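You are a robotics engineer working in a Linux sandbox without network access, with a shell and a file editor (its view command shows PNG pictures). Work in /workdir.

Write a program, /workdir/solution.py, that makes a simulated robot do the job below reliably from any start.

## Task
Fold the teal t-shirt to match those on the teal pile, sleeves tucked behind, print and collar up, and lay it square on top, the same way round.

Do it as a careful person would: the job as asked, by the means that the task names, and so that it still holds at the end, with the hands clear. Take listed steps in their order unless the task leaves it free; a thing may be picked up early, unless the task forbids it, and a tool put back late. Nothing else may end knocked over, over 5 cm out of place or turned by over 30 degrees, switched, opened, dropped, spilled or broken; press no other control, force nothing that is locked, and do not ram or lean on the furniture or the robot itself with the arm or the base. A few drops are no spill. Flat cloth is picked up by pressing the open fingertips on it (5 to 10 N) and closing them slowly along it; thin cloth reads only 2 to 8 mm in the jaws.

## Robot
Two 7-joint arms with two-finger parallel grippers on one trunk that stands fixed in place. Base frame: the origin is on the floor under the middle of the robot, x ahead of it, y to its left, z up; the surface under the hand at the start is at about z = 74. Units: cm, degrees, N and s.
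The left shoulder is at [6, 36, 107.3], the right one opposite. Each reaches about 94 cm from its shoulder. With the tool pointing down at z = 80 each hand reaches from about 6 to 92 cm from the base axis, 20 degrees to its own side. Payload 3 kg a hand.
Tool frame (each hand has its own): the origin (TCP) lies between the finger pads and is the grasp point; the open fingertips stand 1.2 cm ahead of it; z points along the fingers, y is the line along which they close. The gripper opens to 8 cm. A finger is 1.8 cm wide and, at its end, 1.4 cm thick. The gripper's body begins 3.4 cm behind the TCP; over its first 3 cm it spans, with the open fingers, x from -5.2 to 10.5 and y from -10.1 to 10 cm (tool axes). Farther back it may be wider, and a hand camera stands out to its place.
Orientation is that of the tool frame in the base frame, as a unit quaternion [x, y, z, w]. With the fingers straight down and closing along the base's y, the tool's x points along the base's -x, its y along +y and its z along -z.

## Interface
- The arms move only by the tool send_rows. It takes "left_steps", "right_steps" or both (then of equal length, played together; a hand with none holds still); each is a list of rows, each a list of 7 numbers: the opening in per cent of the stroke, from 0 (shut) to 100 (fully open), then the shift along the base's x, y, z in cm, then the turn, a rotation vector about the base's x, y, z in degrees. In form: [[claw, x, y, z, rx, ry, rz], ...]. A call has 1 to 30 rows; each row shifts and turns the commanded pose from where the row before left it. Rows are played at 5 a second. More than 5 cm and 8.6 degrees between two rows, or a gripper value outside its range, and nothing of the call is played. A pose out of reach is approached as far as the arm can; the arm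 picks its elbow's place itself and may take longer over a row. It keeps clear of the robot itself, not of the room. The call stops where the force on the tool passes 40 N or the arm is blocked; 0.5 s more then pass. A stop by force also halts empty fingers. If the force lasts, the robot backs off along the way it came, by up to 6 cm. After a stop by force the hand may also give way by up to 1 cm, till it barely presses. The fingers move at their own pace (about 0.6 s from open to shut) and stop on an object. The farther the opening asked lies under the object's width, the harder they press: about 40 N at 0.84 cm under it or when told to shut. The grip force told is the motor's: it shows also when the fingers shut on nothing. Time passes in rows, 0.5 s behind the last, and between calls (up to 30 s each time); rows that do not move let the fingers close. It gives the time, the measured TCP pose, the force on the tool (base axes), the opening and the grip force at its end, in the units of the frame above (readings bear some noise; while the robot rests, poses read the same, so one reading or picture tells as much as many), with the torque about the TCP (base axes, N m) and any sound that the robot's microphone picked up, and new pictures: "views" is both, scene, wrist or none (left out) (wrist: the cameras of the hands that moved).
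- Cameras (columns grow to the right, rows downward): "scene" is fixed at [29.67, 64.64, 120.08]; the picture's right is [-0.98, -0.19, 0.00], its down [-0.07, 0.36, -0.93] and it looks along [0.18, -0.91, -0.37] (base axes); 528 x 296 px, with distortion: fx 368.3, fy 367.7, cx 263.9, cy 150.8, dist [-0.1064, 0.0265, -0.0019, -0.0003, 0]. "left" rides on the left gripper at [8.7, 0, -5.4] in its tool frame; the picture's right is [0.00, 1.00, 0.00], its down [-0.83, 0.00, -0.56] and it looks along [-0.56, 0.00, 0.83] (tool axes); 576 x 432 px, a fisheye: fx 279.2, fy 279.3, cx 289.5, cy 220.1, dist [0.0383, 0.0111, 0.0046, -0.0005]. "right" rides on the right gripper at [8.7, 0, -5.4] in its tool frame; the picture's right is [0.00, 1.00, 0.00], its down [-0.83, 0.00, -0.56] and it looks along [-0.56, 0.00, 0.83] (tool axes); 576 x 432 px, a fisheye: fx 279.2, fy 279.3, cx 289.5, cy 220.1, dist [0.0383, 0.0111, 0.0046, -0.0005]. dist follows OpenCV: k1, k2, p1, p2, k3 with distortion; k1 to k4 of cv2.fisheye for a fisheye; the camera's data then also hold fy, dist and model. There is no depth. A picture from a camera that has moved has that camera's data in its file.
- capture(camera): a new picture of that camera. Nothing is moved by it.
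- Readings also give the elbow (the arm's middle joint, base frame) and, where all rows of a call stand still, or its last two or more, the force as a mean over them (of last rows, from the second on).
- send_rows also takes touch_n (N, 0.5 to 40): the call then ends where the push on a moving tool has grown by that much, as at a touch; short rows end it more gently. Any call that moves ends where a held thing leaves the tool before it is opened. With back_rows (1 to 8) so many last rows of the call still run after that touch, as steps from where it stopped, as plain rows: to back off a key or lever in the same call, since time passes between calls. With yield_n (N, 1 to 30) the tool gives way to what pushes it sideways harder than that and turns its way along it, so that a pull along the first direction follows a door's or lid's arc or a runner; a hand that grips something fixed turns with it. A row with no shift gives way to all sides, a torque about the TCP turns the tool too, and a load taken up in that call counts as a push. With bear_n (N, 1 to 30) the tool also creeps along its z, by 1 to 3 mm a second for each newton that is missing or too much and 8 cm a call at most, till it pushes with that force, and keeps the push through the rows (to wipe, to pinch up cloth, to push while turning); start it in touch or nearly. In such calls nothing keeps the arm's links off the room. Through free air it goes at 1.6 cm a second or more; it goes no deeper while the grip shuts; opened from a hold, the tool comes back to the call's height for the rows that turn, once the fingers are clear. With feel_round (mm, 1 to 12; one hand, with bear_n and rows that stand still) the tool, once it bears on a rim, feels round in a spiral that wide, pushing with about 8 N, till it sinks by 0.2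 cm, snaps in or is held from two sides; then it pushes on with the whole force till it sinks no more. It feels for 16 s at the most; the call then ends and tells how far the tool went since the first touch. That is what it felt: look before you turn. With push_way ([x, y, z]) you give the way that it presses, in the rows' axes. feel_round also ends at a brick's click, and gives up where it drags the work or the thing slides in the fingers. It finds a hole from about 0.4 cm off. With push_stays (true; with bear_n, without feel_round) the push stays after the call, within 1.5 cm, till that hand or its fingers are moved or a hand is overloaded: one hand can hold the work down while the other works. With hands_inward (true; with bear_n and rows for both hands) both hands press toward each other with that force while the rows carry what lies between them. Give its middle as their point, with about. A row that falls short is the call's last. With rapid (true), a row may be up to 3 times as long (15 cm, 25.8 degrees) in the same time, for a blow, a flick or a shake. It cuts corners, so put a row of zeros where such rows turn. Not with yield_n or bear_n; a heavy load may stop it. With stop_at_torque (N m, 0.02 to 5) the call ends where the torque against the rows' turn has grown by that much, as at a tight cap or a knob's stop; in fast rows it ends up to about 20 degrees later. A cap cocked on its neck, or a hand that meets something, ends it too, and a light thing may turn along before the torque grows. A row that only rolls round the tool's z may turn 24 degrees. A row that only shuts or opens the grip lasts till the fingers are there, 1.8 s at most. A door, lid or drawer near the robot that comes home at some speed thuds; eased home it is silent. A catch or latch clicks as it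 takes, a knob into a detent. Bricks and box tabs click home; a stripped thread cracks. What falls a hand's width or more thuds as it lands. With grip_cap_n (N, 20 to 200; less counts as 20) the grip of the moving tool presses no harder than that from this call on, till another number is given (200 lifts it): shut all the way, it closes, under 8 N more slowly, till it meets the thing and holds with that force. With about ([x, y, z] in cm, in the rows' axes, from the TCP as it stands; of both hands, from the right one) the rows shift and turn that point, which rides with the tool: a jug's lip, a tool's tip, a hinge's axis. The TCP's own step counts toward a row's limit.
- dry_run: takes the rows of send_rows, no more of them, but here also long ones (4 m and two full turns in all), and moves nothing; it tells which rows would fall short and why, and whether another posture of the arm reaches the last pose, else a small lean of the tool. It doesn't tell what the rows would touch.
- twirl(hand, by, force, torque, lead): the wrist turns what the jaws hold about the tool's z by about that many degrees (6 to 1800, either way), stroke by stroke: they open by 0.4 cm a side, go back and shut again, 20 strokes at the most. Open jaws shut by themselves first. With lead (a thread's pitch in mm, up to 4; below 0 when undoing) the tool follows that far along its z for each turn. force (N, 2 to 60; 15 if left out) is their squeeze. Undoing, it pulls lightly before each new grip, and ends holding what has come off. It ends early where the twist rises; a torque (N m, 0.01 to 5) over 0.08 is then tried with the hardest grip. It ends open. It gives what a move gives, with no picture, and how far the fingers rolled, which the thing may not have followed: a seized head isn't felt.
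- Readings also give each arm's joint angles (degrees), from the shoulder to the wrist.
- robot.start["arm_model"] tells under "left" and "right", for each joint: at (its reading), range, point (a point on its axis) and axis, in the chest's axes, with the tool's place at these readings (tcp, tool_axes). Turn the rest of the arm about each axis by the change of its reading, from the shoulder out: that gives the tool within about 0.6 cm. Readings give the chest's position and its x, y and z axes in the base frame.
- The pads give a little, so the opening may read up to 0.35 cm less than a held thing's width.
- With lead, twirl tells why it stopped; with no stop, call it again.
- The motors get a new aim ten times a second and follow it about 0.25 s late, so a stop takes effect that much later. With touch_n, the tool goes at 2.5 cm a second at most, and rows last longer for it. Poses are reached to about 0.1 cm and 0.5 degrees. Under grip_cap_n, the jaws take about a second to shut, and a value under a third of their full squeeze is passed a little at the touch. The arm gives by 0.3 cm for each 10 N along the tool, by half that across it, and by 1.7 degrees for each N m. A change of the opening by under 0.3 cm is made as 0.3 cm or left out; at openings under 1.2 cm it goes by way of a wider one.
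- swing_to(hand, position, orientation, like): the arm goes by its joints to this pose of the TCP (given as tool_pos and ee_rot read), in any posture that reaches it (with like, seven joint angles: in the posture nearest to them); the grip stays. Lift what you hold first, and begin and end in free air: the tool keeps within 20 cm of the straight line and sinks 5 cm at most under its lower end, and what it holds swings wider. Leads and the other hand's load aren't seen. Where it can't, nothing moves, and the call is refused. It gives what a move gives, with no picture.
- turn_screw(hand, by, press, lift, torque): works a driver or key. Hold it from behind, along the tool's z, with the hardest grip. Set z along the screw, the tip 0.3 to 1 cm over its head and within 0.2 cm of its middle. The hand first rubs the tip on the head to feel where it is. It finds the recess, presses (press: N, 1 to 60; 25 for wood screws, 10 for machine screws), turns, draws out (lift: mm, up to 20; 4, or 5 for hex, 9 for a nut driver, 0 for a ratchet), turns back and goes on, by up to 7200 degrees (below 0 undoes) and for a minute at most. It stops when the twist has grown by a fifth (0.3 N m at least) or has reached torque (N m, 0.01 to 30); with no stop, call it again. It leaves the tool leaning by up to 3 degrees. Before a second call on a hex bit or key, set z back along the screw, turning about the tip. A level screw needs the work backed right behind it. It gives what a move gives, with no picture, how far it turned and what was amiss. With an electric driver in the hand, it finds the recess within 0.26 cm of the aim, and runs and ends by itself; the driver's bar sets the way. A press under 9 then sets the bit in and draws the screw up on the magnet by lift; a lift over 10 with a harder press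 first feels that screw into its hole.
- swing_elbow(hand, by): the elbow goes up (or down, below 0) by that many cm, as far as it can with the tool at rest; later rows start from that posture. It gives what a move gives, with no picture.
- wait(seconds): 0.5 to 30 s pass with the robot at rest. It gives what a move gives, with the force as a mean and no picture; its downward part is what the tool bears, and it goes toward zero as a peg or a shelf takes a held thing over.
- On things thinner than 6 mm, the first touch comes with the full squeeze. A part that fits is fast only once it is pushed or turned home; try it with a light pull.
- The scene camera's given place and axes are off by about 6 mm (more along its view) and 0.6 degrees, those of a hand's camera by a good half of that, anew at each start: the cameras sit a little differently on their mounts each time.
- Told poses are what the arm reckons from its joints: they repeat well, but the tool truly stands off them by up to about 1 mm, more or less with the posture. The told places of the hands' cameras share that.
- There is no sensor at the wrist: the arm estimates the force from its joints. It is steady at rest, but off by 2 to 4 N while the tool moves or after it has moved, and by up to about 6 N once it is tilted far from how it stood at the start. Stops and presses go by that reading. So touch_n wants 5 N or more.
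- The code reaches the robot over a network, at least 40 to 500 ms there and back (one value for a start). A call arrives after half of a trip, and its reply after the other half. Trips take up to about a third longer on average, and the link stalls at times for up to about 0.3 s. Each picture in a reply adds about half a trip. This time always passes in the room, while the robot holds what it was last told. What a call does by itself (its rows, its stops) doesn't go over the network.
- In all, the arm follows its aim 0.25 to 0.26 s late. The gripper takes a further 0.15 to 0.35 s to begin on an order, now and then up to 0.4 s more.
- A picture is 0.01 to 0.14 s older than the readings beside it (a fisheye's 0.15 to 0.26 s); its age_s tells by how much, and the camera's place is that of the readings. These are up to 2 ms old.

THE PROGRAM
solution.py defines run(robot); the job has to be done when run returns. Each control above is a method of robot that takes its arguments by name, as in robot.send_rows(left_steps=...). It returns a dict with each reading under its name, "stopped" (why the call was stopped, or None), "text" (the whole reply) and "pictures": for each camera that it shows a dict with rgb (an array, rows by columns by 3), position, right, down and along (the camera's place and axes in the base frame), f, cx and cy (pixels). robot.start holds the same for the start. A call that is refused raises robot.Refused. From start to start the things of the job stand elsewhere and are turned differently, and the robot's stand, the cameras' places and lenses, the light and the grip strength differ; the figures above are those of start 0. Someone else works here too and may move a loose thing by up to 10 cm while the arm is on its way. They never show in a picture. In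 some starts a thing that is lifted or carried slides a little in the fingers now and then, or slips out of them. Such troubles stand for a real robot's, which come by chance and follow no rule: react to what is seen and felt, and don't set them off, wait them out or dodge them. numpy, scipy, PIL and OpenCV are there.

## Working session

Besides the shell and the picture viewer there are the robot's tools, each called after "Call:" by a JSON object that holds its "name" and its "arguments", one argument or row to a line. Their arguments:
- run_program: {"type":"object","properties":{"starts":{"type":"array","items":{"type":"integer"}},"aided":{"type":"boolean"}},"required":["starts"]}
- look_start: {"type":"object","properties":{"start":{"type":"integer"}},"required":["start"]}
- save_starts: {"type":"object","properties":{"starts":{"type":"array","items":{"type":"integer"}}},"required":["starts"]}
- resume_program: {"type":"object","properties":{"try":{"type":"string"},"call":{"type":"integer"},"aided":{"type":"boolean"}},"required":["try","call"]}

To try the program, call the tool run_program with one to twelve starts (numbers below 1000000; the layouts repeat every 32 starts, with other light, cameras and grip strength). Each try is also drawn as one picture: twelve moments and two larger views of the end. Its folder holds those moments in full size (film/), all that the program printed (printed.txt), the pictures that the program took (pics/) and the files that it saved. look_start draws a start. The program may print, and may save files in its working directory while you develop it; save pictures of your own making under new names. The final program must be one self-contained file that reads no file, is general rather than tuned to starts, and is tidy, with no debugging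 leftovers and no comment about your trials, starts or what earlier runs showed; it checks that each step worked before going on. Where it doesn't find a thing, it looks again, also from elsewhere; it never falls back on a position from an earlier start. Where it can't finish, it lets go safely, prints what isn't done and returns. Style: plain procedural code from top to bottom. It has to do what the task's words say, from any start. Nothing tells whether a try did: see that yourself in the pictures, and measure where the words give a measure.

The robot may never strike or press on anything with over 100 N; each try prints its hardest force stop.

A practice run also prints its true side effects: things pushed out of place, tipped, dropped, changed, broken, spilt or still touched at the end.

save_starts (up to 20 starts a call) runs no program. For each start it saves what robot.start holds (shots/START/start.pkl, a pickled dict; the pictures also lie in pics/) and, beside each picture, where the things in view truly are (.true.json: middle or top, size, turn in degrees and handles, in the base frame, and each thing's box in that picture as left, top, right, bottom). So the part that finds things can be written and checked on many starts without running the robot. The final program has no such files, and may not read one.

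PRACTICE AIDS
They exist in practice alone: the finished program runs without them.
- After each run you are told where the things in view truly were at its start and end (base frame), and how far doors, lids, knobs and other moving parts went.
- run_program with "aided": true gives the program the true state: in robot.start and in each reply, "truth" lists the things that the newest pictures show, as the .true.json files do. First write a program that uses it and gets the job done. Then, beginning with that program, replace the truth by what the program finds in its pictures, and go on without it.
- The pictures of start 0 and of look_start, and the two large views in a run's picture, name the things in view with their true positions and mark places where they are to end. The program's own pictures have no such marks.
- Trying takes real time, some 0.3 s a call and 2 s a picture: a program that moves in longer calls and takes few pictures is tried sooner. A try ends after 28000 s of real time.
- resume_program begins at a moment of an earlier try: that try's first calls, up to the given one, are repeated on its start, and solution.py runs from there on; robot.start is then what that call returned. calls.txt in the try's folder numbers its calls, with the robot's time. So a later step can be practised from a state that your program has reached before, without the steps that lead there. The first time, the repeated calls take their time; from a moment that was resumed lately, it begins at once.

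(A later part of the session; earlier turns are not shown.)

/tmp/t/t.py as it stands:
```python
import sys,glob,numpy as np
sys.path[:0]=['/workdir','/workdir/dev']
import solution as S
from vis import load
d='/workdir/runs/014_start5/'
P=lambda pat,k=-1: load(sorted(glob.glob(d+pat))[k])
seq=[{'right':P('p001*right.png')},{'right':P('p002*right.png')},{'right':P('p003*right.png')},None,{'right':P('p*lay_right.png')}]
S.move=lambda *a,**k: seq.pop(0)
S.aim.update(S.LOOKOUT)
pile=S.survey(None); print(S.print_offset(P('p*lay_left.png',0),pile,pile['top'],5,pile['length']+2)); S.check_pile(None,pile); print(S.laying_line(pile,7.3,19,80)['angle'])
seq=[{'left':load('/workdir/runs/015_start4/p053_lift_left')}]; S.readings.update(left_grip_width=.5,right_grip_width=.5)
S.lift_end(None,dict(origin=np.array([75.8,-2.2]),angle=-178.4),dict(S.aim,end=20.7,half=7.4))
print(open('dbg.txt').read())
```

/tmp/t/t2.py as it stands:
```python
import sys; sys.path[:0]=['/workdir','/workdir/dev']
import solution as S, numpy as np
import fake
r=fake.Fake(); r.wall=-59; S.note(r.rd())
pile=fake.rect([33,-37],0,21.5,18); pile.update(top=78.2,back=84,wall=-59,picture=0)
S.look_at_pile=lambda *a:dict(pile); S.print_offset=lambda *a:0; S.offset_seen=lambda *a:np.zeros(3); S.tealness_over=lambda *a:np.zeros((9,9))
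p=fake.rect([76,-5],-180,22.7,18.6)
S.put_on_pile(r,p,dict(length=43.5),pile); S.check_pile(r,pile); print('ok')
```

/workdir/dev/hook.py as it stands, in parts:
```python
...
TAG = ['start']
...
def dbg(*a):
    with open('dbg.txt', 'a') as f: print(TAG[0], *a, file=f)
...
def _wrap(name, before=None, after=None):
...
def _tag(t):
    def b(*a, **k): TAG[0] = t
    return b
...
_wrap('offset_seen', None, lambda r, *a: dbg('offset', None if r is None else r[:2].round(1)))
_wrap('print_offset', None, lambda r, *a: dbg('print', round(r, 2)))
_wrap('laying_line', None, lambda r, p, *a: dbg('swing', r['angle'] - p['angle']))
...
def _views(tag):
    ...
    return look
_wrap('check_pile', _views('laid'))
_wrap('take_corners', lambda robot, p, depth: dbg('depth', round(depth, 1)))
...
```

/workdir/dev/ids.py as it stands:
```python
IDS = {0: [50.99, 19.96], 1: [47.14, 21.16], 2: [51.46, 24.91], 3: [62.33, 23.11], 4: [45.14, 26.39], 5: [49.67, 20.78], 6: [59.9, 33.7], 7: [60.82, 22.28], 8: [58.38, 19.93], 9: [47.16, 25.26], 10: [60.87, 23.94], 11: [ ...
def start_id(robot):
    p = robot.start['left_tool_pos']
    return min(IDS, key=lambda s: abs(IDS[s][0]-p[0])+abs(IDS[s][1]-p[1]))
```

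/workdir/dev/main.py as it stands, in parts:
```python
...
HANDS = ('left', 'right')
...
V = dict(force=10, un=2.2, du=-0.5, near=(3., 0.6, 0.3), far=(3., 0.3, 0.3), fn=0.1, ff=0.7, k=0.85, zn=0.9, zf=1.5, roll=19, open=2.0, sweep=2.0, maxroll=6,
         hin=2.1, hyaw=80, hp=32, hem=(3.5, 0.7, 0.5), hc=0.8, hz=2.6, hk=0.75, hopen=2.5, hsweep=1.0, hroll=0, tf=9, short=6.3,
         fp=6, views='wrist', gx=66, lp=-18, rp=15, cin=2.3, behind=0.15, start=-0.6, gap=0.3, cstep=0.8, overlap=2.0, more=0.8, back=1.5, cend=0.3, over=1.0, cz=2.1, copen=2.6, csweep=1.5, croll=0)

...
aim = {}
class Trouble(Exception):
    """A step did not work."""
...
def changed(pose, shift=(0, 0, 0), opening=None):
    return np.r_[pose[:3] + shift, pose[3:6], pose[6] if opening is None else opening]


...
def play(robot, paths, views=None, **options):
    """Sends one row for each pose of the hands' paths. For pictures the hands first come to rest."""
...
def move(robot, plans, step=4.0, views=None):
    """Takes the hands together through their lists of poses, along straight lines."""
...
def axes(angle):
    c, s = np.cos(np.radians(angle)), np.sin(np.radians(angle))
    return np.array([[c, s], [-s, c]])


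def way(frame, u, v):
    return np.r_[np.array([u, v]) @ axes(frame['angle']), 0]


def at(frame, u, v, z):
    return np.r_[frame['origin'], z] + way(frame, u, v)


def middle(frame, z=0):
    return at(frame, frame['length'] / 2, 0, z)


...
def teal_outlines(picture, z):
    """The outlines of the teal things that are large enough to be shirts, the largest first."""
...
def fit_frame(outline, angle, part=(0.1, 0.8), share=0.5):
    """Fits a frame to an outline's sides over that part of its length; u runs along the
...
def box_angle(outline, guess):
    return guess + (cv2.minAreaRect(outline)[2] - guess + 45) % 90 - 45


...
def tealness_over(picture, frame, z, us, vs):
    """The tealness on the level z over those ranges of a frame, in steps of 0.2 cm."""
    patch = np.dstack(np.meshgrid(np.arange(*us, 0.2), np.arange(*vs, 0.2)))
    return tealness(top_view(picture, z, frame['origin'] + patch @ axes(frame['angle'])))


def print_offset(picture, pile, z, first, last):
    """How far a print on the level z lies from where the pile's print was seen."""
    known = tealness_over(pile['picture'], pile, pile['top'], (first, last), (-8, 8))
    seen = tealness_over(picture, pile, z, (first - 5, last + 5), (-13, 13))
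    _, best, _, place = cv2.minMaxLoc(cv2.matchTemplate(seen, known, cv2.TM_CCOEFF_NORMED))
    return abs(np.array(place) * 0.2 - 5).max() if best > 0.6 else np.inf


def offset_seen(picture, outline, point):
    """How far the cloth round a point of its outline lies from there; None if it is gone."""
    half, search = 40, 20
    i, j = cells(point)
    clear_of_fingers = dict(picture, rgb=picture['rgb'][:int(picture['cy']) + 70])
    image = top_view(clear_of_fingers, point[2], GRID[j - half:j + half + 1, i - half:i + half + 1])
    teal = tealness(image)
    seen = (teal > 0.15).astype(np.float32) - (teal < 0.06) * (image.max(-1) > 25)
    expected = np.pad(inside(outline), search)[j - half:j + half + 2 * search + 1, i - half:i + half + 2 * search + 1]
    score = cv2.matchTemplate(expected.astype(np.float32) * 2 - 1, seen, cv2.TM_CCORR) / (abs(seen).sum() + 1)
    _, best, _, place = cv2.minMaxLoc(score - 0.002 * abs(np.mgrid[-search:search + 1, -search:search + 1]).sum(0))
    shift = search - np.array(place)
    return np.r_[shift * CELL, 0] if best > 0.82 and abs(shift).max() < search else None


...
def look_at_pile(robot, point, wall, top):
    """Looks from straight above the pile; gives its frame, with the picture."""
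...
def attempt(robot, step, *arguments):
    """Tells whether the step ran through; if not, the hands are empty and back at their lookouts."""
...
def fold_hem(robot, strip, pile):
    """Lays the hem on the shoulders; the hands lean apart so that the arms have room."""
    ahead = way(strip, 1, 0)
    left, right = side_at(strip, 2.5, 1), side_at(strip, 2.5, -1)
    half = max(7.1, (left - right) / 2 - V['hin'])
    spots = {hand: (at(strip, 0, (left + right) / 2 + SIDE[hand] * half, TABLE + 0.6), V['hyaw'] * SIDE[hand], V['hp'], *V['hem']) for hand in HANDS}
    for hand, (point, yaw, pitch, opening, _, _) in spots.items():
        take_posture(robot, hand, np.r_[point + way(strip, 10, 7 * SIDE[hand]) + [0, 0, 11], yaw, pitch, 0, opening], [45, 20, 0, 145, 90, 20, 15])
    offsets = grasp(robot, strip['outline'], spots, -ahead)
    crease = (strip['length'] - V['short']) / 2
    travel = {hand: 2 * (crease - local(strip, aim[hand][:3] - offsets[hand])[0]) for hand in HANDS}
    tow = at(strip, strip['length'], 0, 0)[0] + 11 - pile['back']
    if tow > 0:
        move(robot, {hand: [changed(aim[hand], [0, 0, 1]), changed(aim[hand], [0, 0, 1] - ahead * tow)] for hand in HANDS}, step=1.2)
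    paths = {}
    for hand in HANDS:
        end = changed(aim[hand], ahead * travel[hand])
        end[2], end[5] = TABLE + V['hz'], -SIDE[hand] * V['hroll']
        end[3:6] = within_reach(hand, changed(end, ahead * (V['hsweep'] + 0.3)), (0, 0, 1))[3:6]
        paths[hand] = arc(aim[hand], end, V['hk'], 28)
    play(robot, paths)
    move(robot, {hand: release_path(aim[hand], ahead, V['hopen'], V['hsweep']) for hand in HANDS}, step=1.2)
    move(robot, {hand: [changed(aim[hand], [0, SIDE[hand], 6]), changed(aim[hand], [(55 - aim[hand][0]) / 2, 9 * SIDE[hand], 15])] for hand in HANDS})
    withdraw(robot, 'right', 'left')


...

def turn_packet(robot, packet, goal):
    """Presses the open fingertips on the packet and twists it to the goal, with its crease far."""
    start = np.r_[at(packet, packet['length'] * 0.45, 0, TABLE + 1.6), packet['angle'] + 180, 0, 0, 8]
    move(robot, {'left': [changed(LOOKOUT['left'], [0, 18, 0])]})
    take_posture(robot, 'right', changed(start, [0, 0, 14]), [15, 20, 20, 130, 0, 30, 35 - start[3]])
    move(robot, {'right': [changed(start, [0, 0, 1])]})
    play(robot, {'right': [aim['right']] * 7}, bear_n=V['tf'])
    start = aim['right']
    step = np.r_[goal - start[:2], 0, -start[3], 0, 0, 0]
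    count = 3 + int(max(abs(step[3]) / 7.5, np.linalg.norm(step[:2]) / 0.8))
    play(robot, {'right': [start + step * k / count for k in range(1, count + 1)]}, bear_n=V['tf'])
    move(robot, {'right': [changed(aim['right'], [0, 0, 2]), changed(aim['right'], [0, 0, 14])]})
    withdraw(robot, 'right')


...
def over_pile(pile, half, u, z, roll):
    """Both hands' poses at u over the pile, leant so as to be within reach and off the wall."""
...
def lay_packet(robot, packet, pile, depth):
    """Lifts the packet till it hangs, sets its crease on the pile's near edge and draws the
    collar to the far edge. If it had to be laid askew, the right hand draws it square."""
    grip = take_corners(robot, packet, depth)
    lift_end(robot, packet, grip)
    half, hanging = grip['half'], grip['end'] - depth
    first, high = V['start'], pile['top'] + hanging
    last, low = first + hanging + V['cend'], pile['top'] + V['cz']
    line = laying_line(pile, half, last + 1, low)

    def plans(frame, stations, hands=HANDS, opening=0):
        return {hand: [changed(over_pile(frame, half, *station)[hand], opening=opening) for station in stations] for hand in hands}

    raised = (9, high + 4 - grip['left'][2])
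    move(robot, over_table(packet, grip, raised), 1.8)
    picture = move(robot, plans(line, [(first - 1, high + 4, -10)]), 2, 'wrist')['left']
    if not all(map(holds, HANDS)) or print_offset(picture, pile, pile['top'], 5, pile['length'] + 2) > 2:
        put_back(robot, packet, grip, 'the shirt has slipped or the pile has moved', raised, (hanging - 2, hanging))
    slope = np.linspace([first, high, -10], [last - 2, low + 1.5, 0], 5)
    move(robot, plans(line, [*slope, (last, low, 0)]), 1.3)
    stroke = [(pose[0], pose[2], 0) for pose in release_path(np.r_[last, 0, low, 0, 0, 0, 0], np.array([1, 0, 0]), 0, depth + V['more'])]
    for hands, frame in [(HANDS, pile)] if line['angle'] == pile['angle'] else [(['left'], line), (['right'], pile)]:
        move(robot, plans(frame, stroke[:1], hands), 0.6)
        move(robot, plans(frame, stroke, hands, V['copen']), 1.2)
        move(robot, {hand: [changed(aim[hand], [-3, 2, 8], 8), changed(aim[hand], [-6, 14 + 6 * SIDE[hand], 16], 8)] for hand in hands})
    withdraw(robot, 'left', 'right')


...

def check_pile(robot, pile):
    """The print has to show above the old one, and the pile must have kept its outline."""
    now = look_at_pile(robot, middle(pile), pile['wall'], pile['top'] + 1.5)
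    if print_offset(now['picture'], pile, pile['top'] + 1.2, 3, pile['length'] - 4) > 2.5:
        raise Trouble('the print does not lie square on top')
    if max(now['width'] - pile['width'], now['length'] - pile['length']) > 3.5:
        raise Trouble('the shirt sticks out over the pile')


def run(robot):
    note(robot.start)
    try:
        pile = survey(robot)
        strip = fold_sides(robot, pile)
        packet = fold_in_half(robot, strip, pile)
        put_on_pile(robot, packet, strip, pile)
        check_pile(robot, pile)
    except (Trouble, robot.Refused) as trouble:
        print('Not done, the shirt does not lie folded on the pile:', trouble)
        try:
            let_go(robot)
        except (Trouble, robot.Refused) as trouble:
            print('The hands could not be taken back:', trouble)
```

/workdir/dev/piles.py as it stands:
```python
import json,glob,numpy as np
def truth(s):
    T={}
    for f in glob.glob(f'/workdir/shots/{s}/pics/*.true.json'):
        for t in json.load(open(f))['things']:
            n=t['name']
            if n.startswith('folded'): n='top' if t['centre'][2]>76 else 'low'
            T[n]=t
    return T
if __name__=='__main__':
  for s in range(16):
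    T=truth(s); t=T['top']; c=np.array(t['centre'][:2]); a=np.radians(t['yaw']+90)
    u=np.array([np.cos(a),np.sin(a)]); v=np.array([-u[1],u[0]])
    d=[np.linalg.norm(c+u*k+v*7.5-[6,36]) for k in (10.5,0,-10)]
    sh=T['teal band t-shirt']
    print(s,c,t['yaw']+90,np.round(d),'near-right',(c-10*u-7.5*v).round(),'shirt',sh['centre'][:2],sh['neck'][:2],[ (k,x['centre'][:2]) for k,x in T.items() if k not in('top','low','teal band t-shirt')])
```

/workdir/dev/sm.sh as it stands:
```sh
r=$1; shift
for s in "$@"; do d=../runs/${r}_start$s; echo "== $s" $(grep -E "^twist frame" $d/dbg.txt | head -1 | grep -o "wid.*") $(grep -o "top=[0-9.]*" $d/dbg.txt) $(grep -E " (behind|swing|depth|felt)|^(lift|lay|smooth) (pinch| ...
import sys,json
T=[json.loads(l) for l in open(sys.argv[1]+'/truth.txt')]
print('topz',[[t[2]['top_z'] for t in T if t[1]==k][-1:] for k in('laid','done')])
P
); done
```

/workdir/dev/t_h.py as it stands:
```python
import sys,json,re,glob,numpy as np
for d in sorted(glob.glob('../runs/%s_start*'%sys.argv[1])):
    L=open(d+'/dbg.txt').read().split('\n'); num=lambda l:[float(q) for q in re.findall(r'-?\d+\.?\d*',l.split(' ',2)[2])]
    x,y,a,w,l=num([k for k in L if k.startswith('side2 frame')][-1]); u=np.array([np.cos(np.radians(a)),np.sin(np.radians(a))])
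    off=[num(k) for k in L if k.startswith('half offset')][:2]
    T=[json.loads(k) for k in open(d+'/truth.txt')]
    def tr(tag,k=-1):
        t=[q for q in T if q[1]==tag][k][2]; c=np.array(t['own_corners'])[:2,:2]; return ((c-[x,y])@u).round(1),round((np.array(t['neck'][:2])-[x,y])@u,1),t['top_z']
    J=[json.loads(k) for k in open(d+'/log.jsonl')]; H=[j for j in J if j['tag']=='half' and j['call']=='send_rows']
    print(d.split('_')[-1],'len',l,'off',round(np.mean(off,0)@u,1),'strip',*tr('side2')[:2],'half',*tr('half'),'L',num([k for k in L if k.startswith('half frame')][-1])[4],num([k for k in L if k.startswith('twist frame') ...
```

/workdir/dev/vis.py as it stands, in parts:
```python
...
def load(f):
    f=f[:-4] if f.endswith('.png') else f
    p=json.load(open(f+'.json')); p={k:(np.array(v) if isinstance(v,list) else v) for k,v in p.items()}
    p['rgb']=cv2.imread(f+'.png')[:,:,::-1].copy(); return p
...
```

View /workdir/pics/m.png

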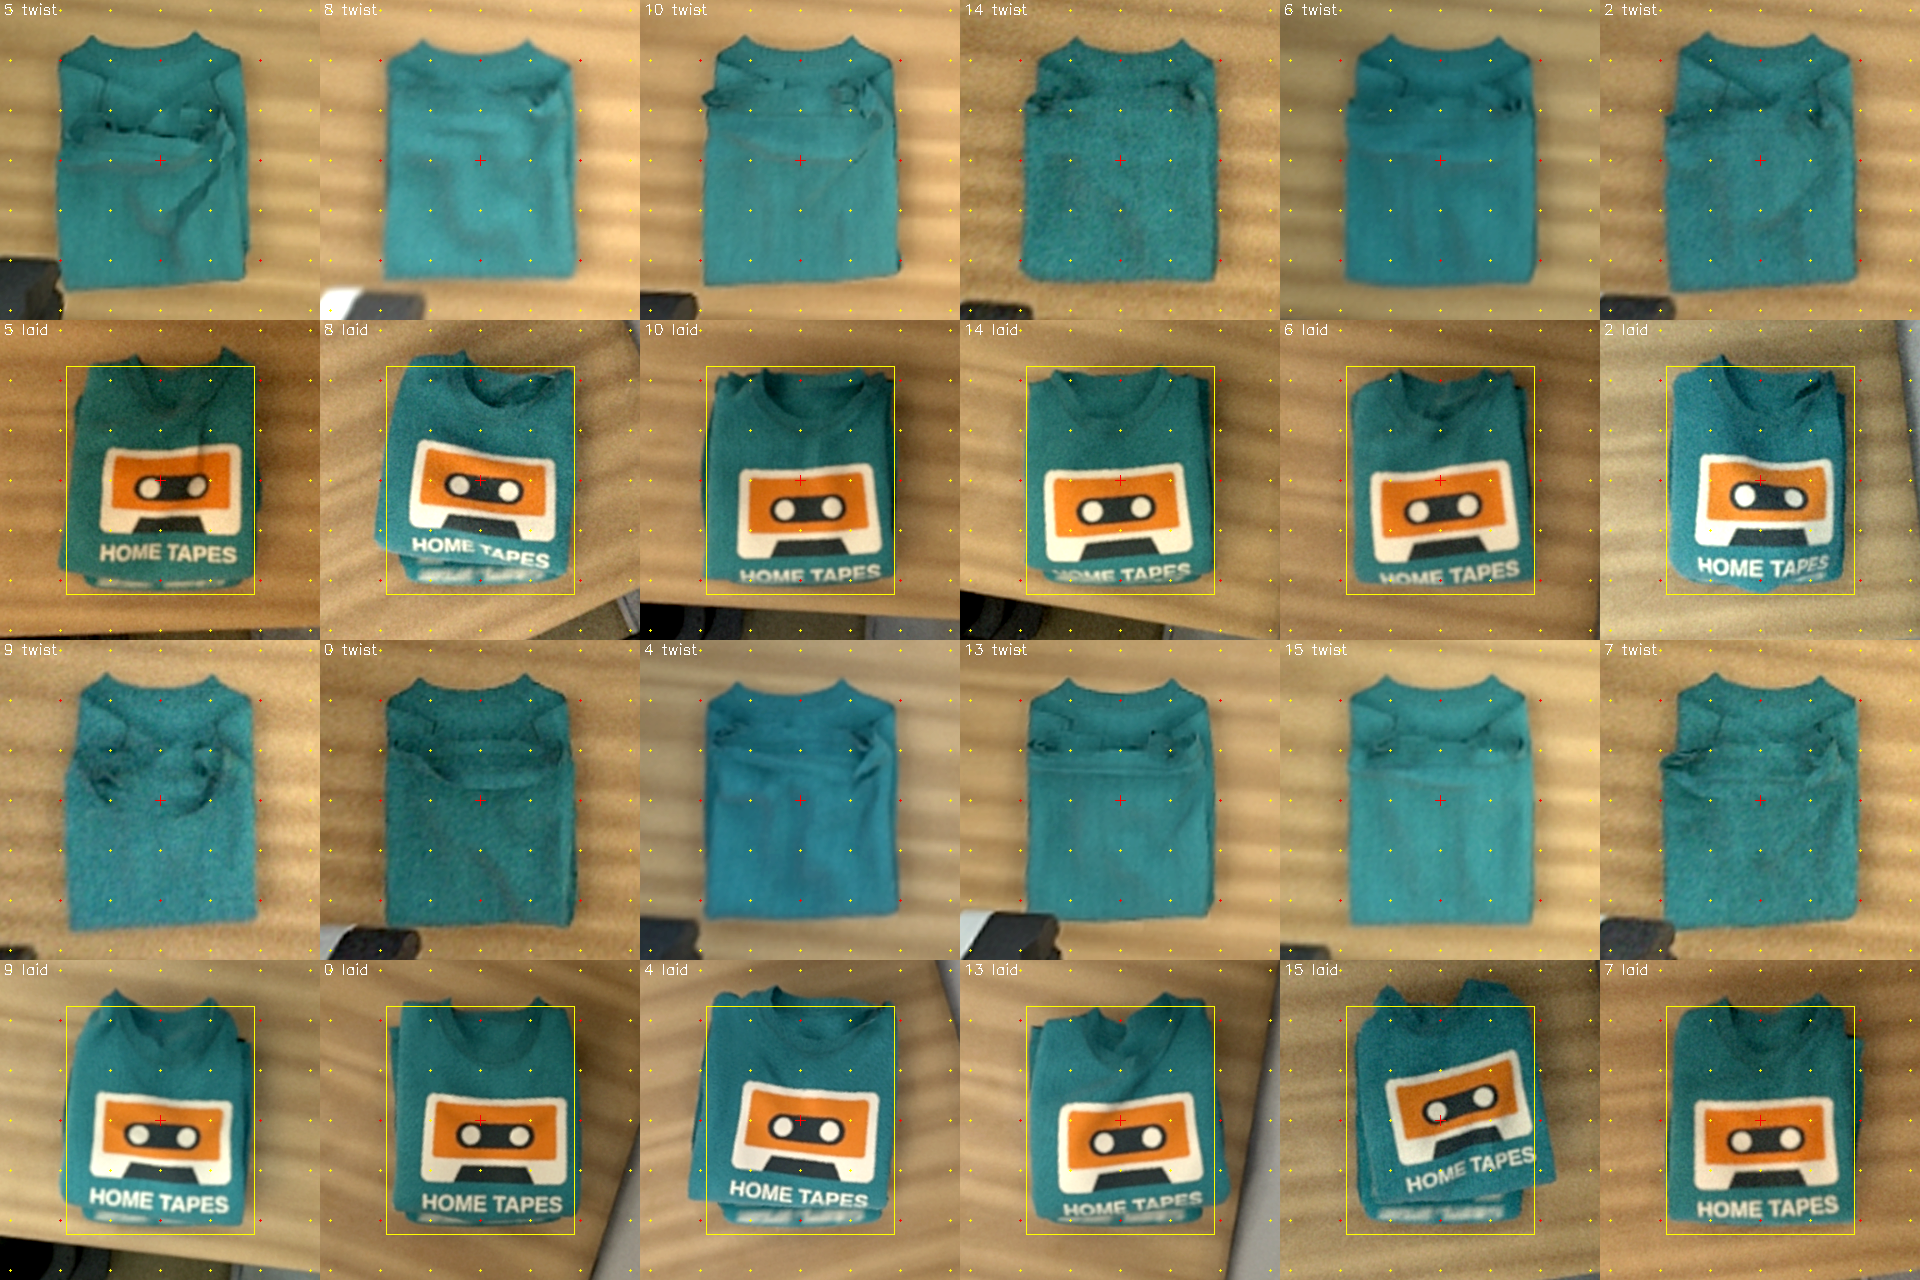

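```bash
cd /workdir/dev; cat res2.py; python res2.py 019 laid_left 5 8 10 14 6 2 9 0 4 13 15 7; tail -1 ../runs/019_start10/truth.txt; python - <<'E'
import json
J=[json.loads(l) for l in open('../runs/019_start10/log.jsonl')]
print([t for t in J[-1].get('truth',[])] or [j['truth'] for j in J if j.get('truth')][-1])
E
```

```text
# raw-picture sheet: res2.py run pattern[:idx],pattern starts...
import sys,glob,cv2,numpy as np
rows=[]
for st in sys.argv[2].split(','):
    pat,_,k=st.partition(':'); row=[]
    for s in sys.argv[3:]:
        f=sorted(glob.glob('/workdir/runs/%s_start%s/p*_%s.png'%(sys.argv[1],s,pat)))
        try: im=cv2.resize(cv2.imread(f[int(k or -1)]),(320,240))
        except Exception: im=np.zeros((240,320,3),'u1')
        im=np.clip((im.astype('f4')-15)*1.4,0,255).astype('u1'); cv2.putText(im,s+' '+st,(3,14),0,0.5,(255,255,255),1); row.append(im)
    rows.append(np.hstack(row))
cv2.imwrite('/workdir/pics/m2.png',np.vstack(rows))
[57, "smooth", {"name": "teal band t-shirt", "centre": [38.7, -36.8, 79.3], "corners": [[28.7, -27.8, 79.7], [29.8, -46.8, 78.9], [49.5, -45.2, 78.7], [48.9, -28.5, 78.5]], "top_z": 81.9, "own_corners": [[48.3, -32.5, 80.1], [49.2, -39.3, 79.5], [41.1, -30.6, 79.7], [39.1, -41.2, 79.1]], "lies_open": 0.27, "neck": [49.1, -37.1, 79.3]}]
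[{'name': 'teal band t-shirt', 'centre': [38.7, -36.8, 79.3], 'corners': [[28.7, -27.8, 79.7], [29.8, -46.8, 78.9], [49.5, -45.2, 78.7], [48.9, -28.5, 78.5]], 'top_z': 81.9, 'own_corners': [[48.3, -32.5, 80.1], [49.2, -39.3, 79.5], [41.1, -30.6, 79.7], [39.1, -41.2, 79.1]], 'lies_open': 0.27, 'neck': [49.1, -37.1, 79.3]}, {'name': 'folded teal t-shirt', 'centre': [38.8, -37.0, 77.1], 'size': [18.9, 22.9, 2.1], 'yaw': -86.0, 'tilt': 0, 'foot_top_z': [76.1, 78.2]}, {'name': 'folded teal t-shirt', 'centre': [40.0, -36.3, 75.0], 'size': [18.9, 22.9, 2.1], 'yaw': -89.0, 'tilt': 0, 'foot_top_z': [73.8, 76.2]}]
```

View /workdir/pics/m2.png

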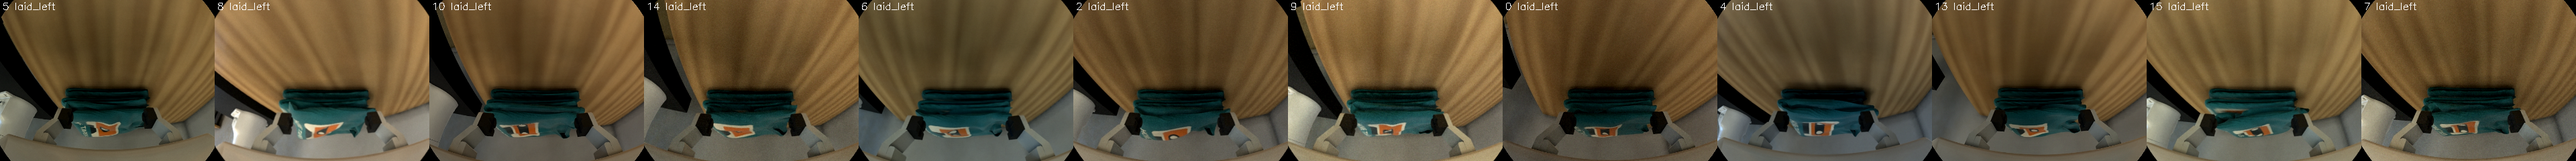

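```bash
cd /workdir/dev; cat > side.py <<'E'
import sys,glob,cv2,numpy as np
ims=[]
for s in sys.argv[2:]:
    f=sorted(glob.glob('/workdir/runs/%s_start%s/p*_laid_left.png'%(sys.argv[1],s)))
    im=cv2.imread(f[-1])[220:390,150:430][::-1,::-1] if f else np.zeros((170,280,3),'u1')
    im=cv2.resize(np.clip((im.astype('f4')-10)*2,0,255).astype('u1'),(476,289),interpolation=cv2.INTER_CUBIC); cv2.putText(im,s,(3,14),0,0.5,(255,255,255),1); ims.append(im)
ims+=[ims[0]*0]*(-len(ims)%4)
cv2.imwrite('/workdir/pics/m2.png',np.vstack([np.hstack(ims[i:i+4]) for i in range(0,len(ims),4)]))
E
python side.py 019 5 8 10 14 6 2 9 0 4 13 15 7
```

```text
(no output)
```

View /workdir/pics/m2.png

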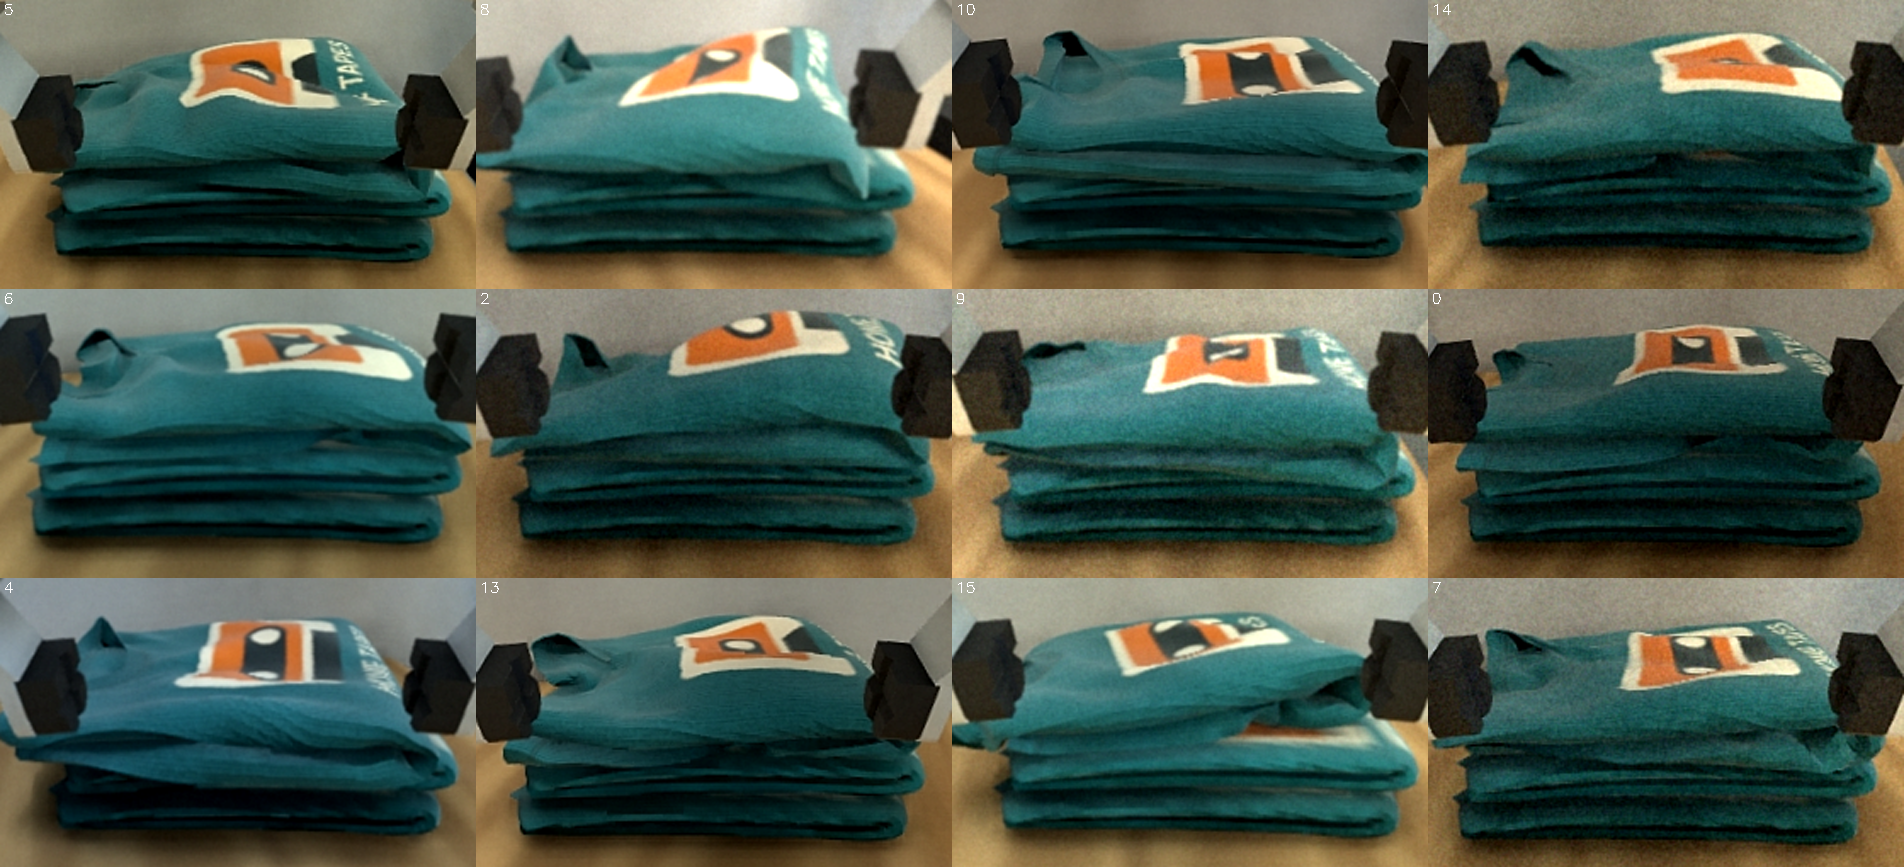

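View /workdir/runs/019_start10/film.png

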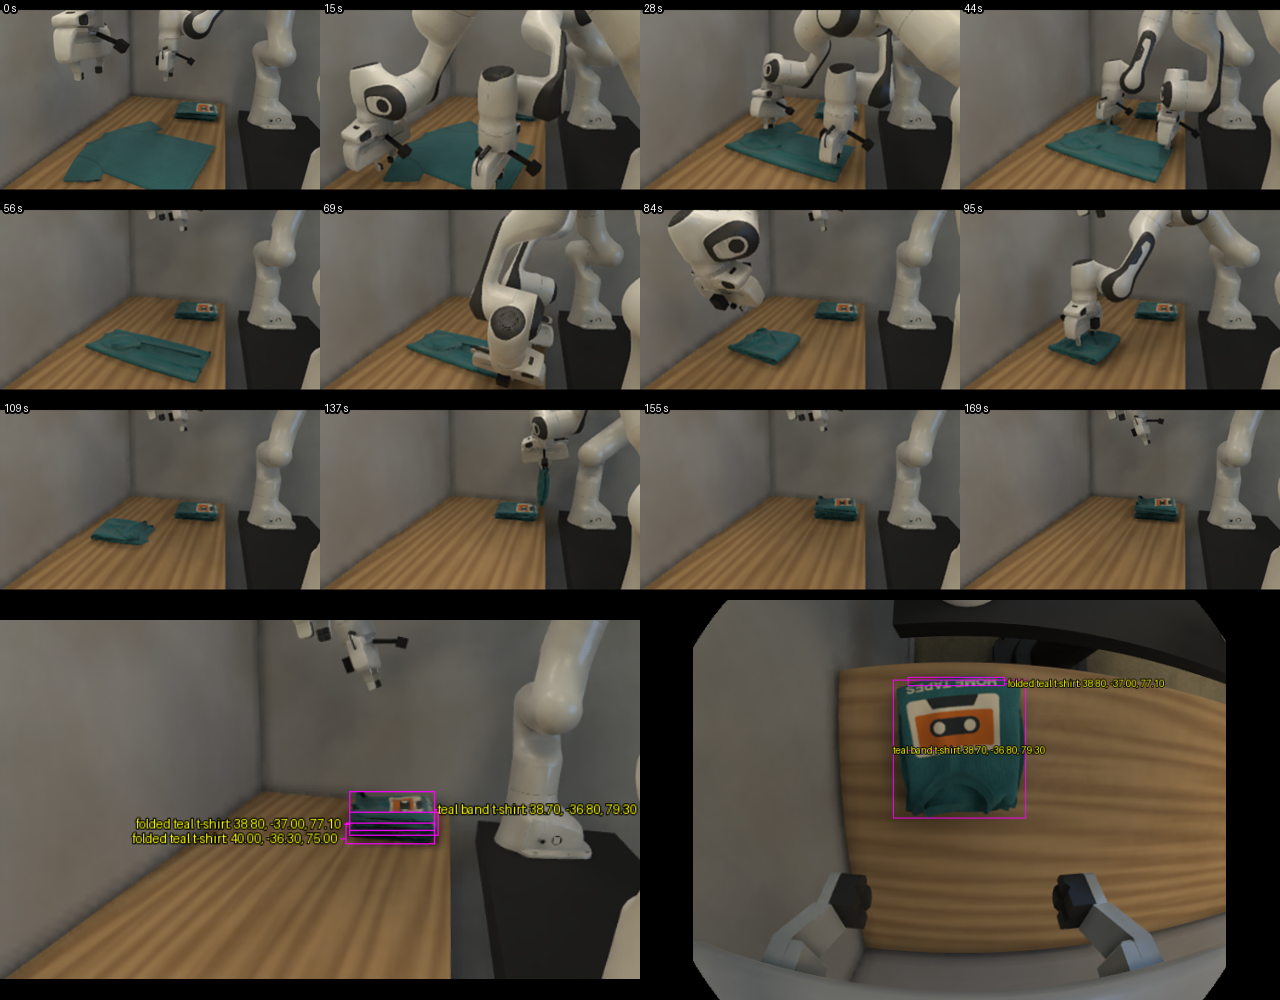

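```bash
cd /workdir/dev; python t_h.py 019 | sed 's/np.float64//g'; python meas.py 019 laid 5 8 10 14 6 2 9 0 4 13 15 7; cat meas.py
```

```text
start0 len 44.0 off -0.4 strip [0.3 0.1] 42.7 half [37.3 37.5] 42.0 77.8 L 23.7 24.6 hand [2.1, 34.1, 35.3]  endz 81.9
start10 len 44.6 off 0.1 strip [0.6 0.4] 43.0 half [38.9 38.5] 41.5 77.6 L 23.1 24.2 hand [2.4, 1.0, 34.4, 35.6]  endz 81.9
start13 len 43.4 off -0.0 strip [0.1 1. ] 42.8 half [39.  38.2] 42.2 77.6 L 22.8 23.6 hand [2.4, 34.6, 35.8]  endz 82.1
start14 len 44.1 off 0.3 strip [0.7 0.8] 43.1 half [39.9 39.3] 42.5 78.1 L 23.0 23.8 hand [2.8, 35.7, 36.9]  endz 82.0
start15 len 43.9 off 0.1 strip [0.2 1.3] 43.1 half [38.2 38.2] 42.4 77.3 L 23.7 24.4 hand [2.5, 1.8, 34.7, 36.0]  endz 82.4
start2 len 44.0 off 0.1 strip [0.2 0.7] 43.0 half [35.8 34.8] 40.5 77.6 L 24.2 25.0 hand [2.6, -0.4, 31.3, 32.6]  endz 83.4
start4 len 43.3 off -0.5 strip [ 0.1 -0.1] 42.3 half [38.6 39.2] 41.7 77.7 L 22.2 23.4 hand [1.3, 1.3, 34.3, 35.6] stop endz 82.1
start5 len 42.8 off -0.3 strip [-0.3  0.4] 42.3 half [35.4 33.7] 41.0 78.5 L 24.0 25.0 hand [2.3, 0.2, 31.9, 33.2]  endz 82.0
start6 len 44.7 off 0.4 strip [0.8 1.4] 43.4 half [40.  38.8] 42.9 77.8 L 23.6 24.6 hand [3.0, 35.5, 36.8]  endz 81.8
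start7 len 43.4 off -0.1 strip [0.4 0.9] 42.9 half [36.6 35.2] 40.8 78.1 L 24.0 24.9 hand [2.4, -0.1, 31.9, 33.2]  endz 81.8
start8 len 43.1 off -0.7 strip [0.4 0.2] 42.4 half [37.4 37.3] 40.3 77.4 L 22.8 23.2 hand [0.7, 0.7, -0.6, 33.1, 34.4] stop endz 82.5
start9 len 43.6 off -0.1 strip [-0.2 -0.1] 42.5 half [37.4 36.3] 42.1 78.6 L 23.7 24.7 hand [2.3, 33.8, 35.1]  endz 81.8
5 mid [ 0.6 -0.3] neck [12.2 -2. ] corners [[-9.0, -8.8], [12.2, -9.5], [11.6, 7.4], [-7.9, 10.1]] 82.0
8 mid [0.9 0.3] neck [10.3 -2.3] corners [[-9.0, -8.0], [10.5, -9.5], [12.2, 6.6], [-6.6, 10.5]] 82.5
10 mid [-0.1  0.2] neck [10.3 -0.8] corners [[-9.4, 9.9], [-9.7, -9.1], [10.1, -8.9], [10.7, 7.8]] 81.9
14 mid [-0.2  0.2] neck [10.3  1.2] corners [[-8.3, 9.2], [-8.6, -9.6], [10.2, -8.7], [9.8, 9.5]] 82.0
6 mid [-0.6  0.1] neck [ 9.5 -0.6] corners [[-10.2, 8.3], [-10.1, -9.1], [9.3, -8.6], [8.7, 9.1]] 81.8
2 mid [-1.   1.4] neck [10.9 -0.8] corners [[-8.8, -7.0], [10.8, -7.2], [10.7, 8.3], [-9.5, 8.5]] 83.4
9 mid [0.1 0.5] neck [11.3 -0.2] corners [[-7.6, 10.4], [-10.3, -8.0], [11.0, -6.8], [11.1, 6.7]] 81.8
0 mid [ 0.4 -0.3] neck [11.2 -1.1] corners [[-8.7, 8.4], [-9.4, -9.1], [11.0, -8.0], [11.4, 7.5]] 81.9
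4 mid [1.4 0.6] neck [12. -2.] corners [[-8.5, -8.0], [11.5, -9.0], [12.3, 8.1], [-7.5, 11.2]] 82.1
13 mid [ 0.2 -0.3] neck [10.  -0.4] corners [[-9.5, 8.4], [-7.9, -10.5], [11.8, -8.3], [9.5, 9.0]] 82.1
15 mid [ 1.9 -1. ] neck [12.7  1.3] corners [[-8.0, 5.9], [-6.2, -11.5], [14.1, -6.6], [14.0, 5.7]] 82.4
7 mid [-0.3 -0.2] neck [10.8 -1.2] corners [[-10.0, -9.3], [11.0, -8.2], [10.4, 7.8], [-10.0, 8.6]] 81.8
# outline of the laid shirt + pile in the true pile's frame (from the picture), and true neck
import sys,glob,json,numpy as np,main as M
from vis import load
from piles import truth
run,tag=sys.argv[1:3]
for s in sys.argv[3:]:
    d='../runs/%s_start%s'%(run,s); t=truth(int(s))['top']; F=dict(origin=np.array(t['centre'][:2]),angle=t['yaw']+90)
    T=[q[2] for q in map(json.loads,open(d+'/truth.txt')) if q[1]==tag][-1]
    print(s,'mid',M.local(F,np.array(T['centre'])).round(1),'neck',M.local(F,np.array(T['neck'])).round(1),'corners',M.local(F,np.array(T['corners'])).round(1).tolist(),T['top_z'])
```

```bash
cd /workdir/dev; cat > t_pp.py <<'E'
import sys,glob,re,cv2,numpy as np,main as M
from vis import load
def print_pose(picture,pile,z,first,last):
    known=M.tealness_over(pile['picture'],pile,pile['top']-0.7,(first,last),(-8,8))
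    centre=M.at(pile,(first+last)/2,0,0)[:2]; r=(last-first)/2
    res=[]
    for turn in range(-21,22,3):
        f=dict(origin=centre,angle=pile['angle']+turn)
        seen=M.tealness_over(picture,f,z,(-r-5,r+5),(-13,13))
        _,best,_,place=cv2.minMaxLoc(cv2.matchTemplate(seen,known,cv2.TM_CCOEFF_NORMED))
        res.append((round(best,2),turn,*((np.array(place)*0.2-5)@M.axes(turn)).round(1).tolist()))
    return max(res)
for s in sys.argv[2:]:
    d='../runs/%s_start%s/'%(sys.argv[1],s); L=open(d+'dbg.txt').read().split('\n')
    top=float(re.search(r'top=([\d.]+)',' '.join(L)).group(1))
    pic=load(sorted(glob.glob(d+'p*twist_right.png'))[-1]); o=sorted(M.teal_outlines(pic,top-0.8),key=lambda o:o[:,1].mean())[0]; h=cv2.convexHull(o)[:,0]
    pile=dict(M.fit_frame(h,M.box_angle(h,0)),picture=pic,top=top)
    now=load(sorted(glob.glob(d+'p*laid_right.png'))[-1])
    hang=load(sorted(glob.glob(d+'p*lay_left.png'))[0])
    print(s,round(pile['length'],1),round(pile['width'],1),*[print_pose(now,pile,top+z,3,pile['length']-4) for z in (1.2,2,2.8,3.6)],'| hang',print_pose(hang,pile,top-0.7,5,pile['length']+2))
E
python t_pp.py 019 5 8 10 14 6 2 9 0 4 13 15 7
```

```text
5 21.0 17.5 (0.98, 3, 3.3, -1.0) (0.98, 3, 3.3, -1.0) (0.97, 3, 3.2, -0.8) (0.95, 3, 3.2, -0.8) | hang (0.95, 3, -0.8, 0.2)
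8 21.4 17.8 (0.96, -6, 2.9, -0.7) (0.97, -6, 2.9, -0.7) (0.96, -3, 3.0, -0.6) (0.96, -6, 3.0, -0.5) | hang (0.98, 3, 1.0, -0.3)
10 21.2 17.6 (0.99, 3, 1.0, -0.5) (0.99, 3, 1.0, -0.5) (0.98, 3, 1.0, -0.5) (0.97, 3, 1.0, -0.5) | hang (0.99, 0, 0.0, 0.0)
14 21.4 17.7 (0.98, 6, 0.9, 0.7) (0.99, 3, 1.0, 0.5) (0.99, 3, 1.0, 0.5) (0.98, 6, 1.0, 0.5) | hang (0.98, 3, -0.6, 0.2)
6 21.5 17.7 (0.98, 6, 0.8, -0.1) (0.99, 6, 0.8, -0.1) (0.99, 3, 0.8, -0.4) (0.98, 3, 0.8, -0.2) | hang (0.98, 3, 0.4, 0.4)
2 21.3 17.8 (0.95, 0, 2.0, -0.4) (0.94, 0, 2.0, -0.2) (0.92, 3, 2.0, -0.1) (0.9, 3, 2.0, -0.1) | hang (0.98, 3, 0.2, 0.0)
9 21.1 17.5 (0.99, -3, 2.2, -0.5) (0.98, 0, 2.2, -0.4) (0.97, 0, 2.2, -0.4) (0.95, 0, 2.2, -0.2) | hang (0.98, 3, 0.0, -0.2)
0 21.3 17.7 (0.97, 3, 2.3, -1.3) (0.97, 3, 2.3, -1.3) (0.97, 0, 2.2, -1.2) (0.95, 3, 2.3, -1.1) | hang (0.96, 3, -0.0, 0.2)
4 21.4 17.8 (0.98, -3, 3.0, -1.0) (0.98, -3, 3.0, -1.0) (0.97, -3, 3.0, -0.8) (0.96, -3, 3.0, -0.8) | hang (0.97, 3, -0.8, -0.2)
13 21.4 17.7 (0.98, 9, 1.9, -0.3) (0.99, 6, 1.9, -0.4) (0.98, 9, 1.9, -0.3) (0.98, 6, 1.9, -0.4) | hang (0.86, 3, -0.0, 0.4)
15 21.2 17.6 (0.97, 15, 5.0, -0.9) (0.96, 15, 5.0, -0.9) (0.94, 15, 4.8, -1.0) (0.91, 15, 4.8, -0.8) | hang (0.98, 3, -0.2, -0.0)
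7 21.4 17.7 (0.99, 3, 1.8, -0.3) (0.99, 3, 1.8, -0.3) (0.99, 3, 1.8, -0.3) (0.98, 3, 1.8, -0.3) | hang (0.97, 3, 0.2, 0.8)
```

```bash
cd /workdir/dev; cp main.py main_v5.py; python - <<'E'
s=open('main.py').read()
def rep(a,b):
    global s
    assert s.count(a)==1,a
    s=s.replace(a,b)
a=s.index('def print_offset('); b=s.index('def offset_seen')
s=s[:a]+'''def print_offset(picture, pile, z, first, last):
    """How far a print on the level z is shifted (u, v) and turned from where the pile's print
    was seen between those values of u; infinite if there is none."""
    known = tealness_over(pile['picture'], pile, pile['top'] - 0.7, (first, last), (-8, 8))
    reach = (last - first) / 2 + 6
    best, offset = 0.6, np.full(3, np.inf)
    for turn in np.arange(-21, 22, 1.5):
        frame = dict(origin=at(pile, (first + last) / 2, 0, 0)[:2], angle=pile['angle'] + turn)
        seen = tealness_over(picture, frame, z, (-reach, reach), (-14, 14))
        _, score, _, place = cv2.minMaxLoc(cv2.matchTemplate(seen, known, cv2.TM_CCOEFF_NORMED))
        if score > best:
            best, offset = score, np.r_[(np.array(place) * 0.2 - 6) @ axes(turn), turn]
    return offset


'''+s[b:]
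rep("""    if not all(map(holds, HANDS)) or print_offset(picture, pile, pile['top'], 5, pile['length'] + 2) > 2:""",
"""    if not all(map(holds, HANDS)) or any(abs(print_offset(picture, pile, pile['top'] - 0.7, 5, pile['length'] + 2)) > (2, 2, 8)):""")
rep('''    move(robot, {'right': [changed(start, [0, 0, 1])]})
    play(robot, {'right': [aim['right']] * 7}, bear_n=V['tf'])
    start = aim['right']
    step = np.r_[goal - start[:2], 0, -start[3], 0, 0, 0]
    count = 3 + int(max(abs(step[3]) / 7.5, np.linalg.norm(step[:2]) / 0.8))
    play(robot, {'right': [start + step * k / count for k in range(1, count + 1)]}, bear_n=V['tf'])
    move(robot, {'right': [changed(aim['right'], [0, 0, 2]), changed(aim['right'], [0, 0, 14])]})
    withdraw''','''    slide(robot, changed(start, [0, 0, 1]), goal - start[:2], -start[3], V['tf'])
    withdraw''')
rep('''def turn_packet(robot, packet, goal):
    """Presses the open fingertips on the packet and twists it to the goal, with its crease far."""
''','''def slide(robot, start, shift, turn, force):
    """Presses the right hand's open fingertips on what lies under the start, and shifts and turns it."""
    move(robot, {'right': [start]})
    play(robot, {'right': [start] * 7}, bear_n=force)
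    start = aim['right']
    count = 3 + int(max(abs(turn) / 7.5, np.linalg.norm(shift) / 0.8))
    play(robot, {'right': [start + np.r_[shift, 0, turn, 0, 0, 0] * k / count for k in range(1, count + 1)]}, bear_n=force)
    move(robot, {'right': [changed(aim['right'], [0, 0, 2]), changed(aim['right'], [0, 0, 14])]})


def turn_packet(robot, packet, goal):
    """Twists the packet on the table to the goal, with its crease far."""
''')
a=s.index('def check_pile('); b=s.index('def run(')
s=s[:a]+'''def nudge(robot, pile, offset):
    """Slides the shirt on the pile back by its offset (u, v, turn)."""
    start = np.r_[at(pile, pile['length'] / 2 + offset[0], offset[1], pile['top'] + 3), pile['angle'] + offset[2], 0, 0, 8]
    start[1] = max(start[1], pile['wall'] + 11.5)
    move(robot, {'right': [changed(start, [0, 0, 8])]})
    slide(robot, start, -way(pile, *offset[:2])[:2], -offset[2], V['nf'])


def square_up(robot, pile):
    """The print has to show square above the old one, and the pile must have kept its outline."""
    for tolerance in (V['tol'], (1.5, 1.5, 6), None):
        now = look_at_pile(robot, middle(pile), pile['wall'], pile['top'] + 1.5)
        offset = print_offset(now['picture'], pile, pile['top'] + 2, 3, pile['length'] - 3) - (V['pu'], 0, 0)
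        if np.isinf(offset[0]) or tolerance is None or all(abs(offset) <= tolerance):
            break
        attempt(robot, nudge, pile, offset)
    if any(abs(offset) > (2.2, 2.2, 9)):
        raise Trouble('the print does not lie square on top')
    if max(now['width'] - pile['width'], now['length'] - pile['length']) > 3.5:
        raise Trouble('the shirt sticks out over the pile')


'''+s[b:]
rep("check_pile(robot, pile)\n","square_up(robot, pile)\n")
rep("< 2\n","< 2.6\n")
rep("first, high = V['start'], pile['top'] + hanging","first, high = V['start'] + (pile['length'] - packet['length']) / 2, pile['top'] + hanging")
rep("start=-0.6","start=0.45, spread=0, nf=6, tol=(1.3, 1.3, 4.5), pu=0.8")
rep("cz=2.1","cz=2.4"); rep("short=6.3","short=6.6"); rep("overlap=2.0","overlap=2.2")
rep("""    tow = at(strip, strip['length'], 0, 0)[0] + 11 - pile['back']
""","")
rep("""    crease = (strip['length'] - V['short']) / 2
""","""    tow = at(strip, strip['length'], 0, 0)[0] + 11 - pile['back']
    crease = (strip['length'] - V['short'] + np.clip(tow - 1, 0, 1.2)) / 2
""")
rep("""    def plans(frame, stations, hands=HANDS, opening=0):
        return {hand: [changed(over_pile(frame, half, *station)[hand], opening=opening) for station in stations] for hand in hands}
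""","""    def plans(frame, stations, hands=HANDS, opening=0):
        return {hand: [changed(over_pile(frame, half + V['spread'] * max(0, u - last) / depth, u, z, roll)[hand], opening=opening) for u, z, roll in stations] for hand in hands}
""")
open('main.py','w').write(s)
h=open('hook.py').read()
h=h.replace("_wrap('check_pile', _views('laid'))","_wrap('square_up', _views('laid'), lambda r, robot, pile: TAG[0] == 'nudge' and _views('done')(robot, pile))\n_wrap('nudge', _tag('nudge'))").replace("dbg('print', round(r, 2))","dbg('print', *r.round(1))")
open('hook.py','w').write(h)
E
sed -i 's/(lift|lay|smooth)/(lift|lay|smooth|nudge)/' sm.sh
cat > v.py <<'E'
VARIANTS = {}
for _s in (5, 8, 2, 7): VARIANTS[_s] = dict()
for _s in (4, 14, 1, 11): VARIANTS[_s] = dict(spread=1.2)
for _s, _f in zip((15, 12, 3, 13), (6, 9, 4, 6)): VARIANTS[_s] = dict(cz=1.4, nf=_f, tol=(0.6, 0.6, 2))
E
cat main.py ids.py v.py hook.py > ../solution.py; cd /tmp/t; sed -i 's/S.print_offset=lambda \*a:0/S.print_offset=lambda *a:np.array([1.9,1.6,7.])/; s/check_pile/square_up/' t2.py; python t2.py; sed -i 's/S.check_pile(None,pile);/print(S.print_offset(seq[-1]["right"],pile,80,3,18));/' t.py; rm -f dbg.txt; python t.py 2>&1 | tail -12
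```

```text
ok
[-1.21005957  0.36845059  1.5       ]
[ 0.02093438 -0.39945181  3.        ]
-1.6365770426713324
start frame ori=[ 30.  -33.6] ang=-1.6 wid=17.7 len=21.3
start survey ori=[ 30.  -33.6] ang=-1.6 wid=17.7 len=21.3 top=78.5 bac=84.2 wal=-59.2
start print -1.2 0.4 1.5
start print 0.0 -0.4 3.0
lay swing 0.0
lay behind [np.float64(0.0), np.float64(0.0), np.float64(0.0)]
```

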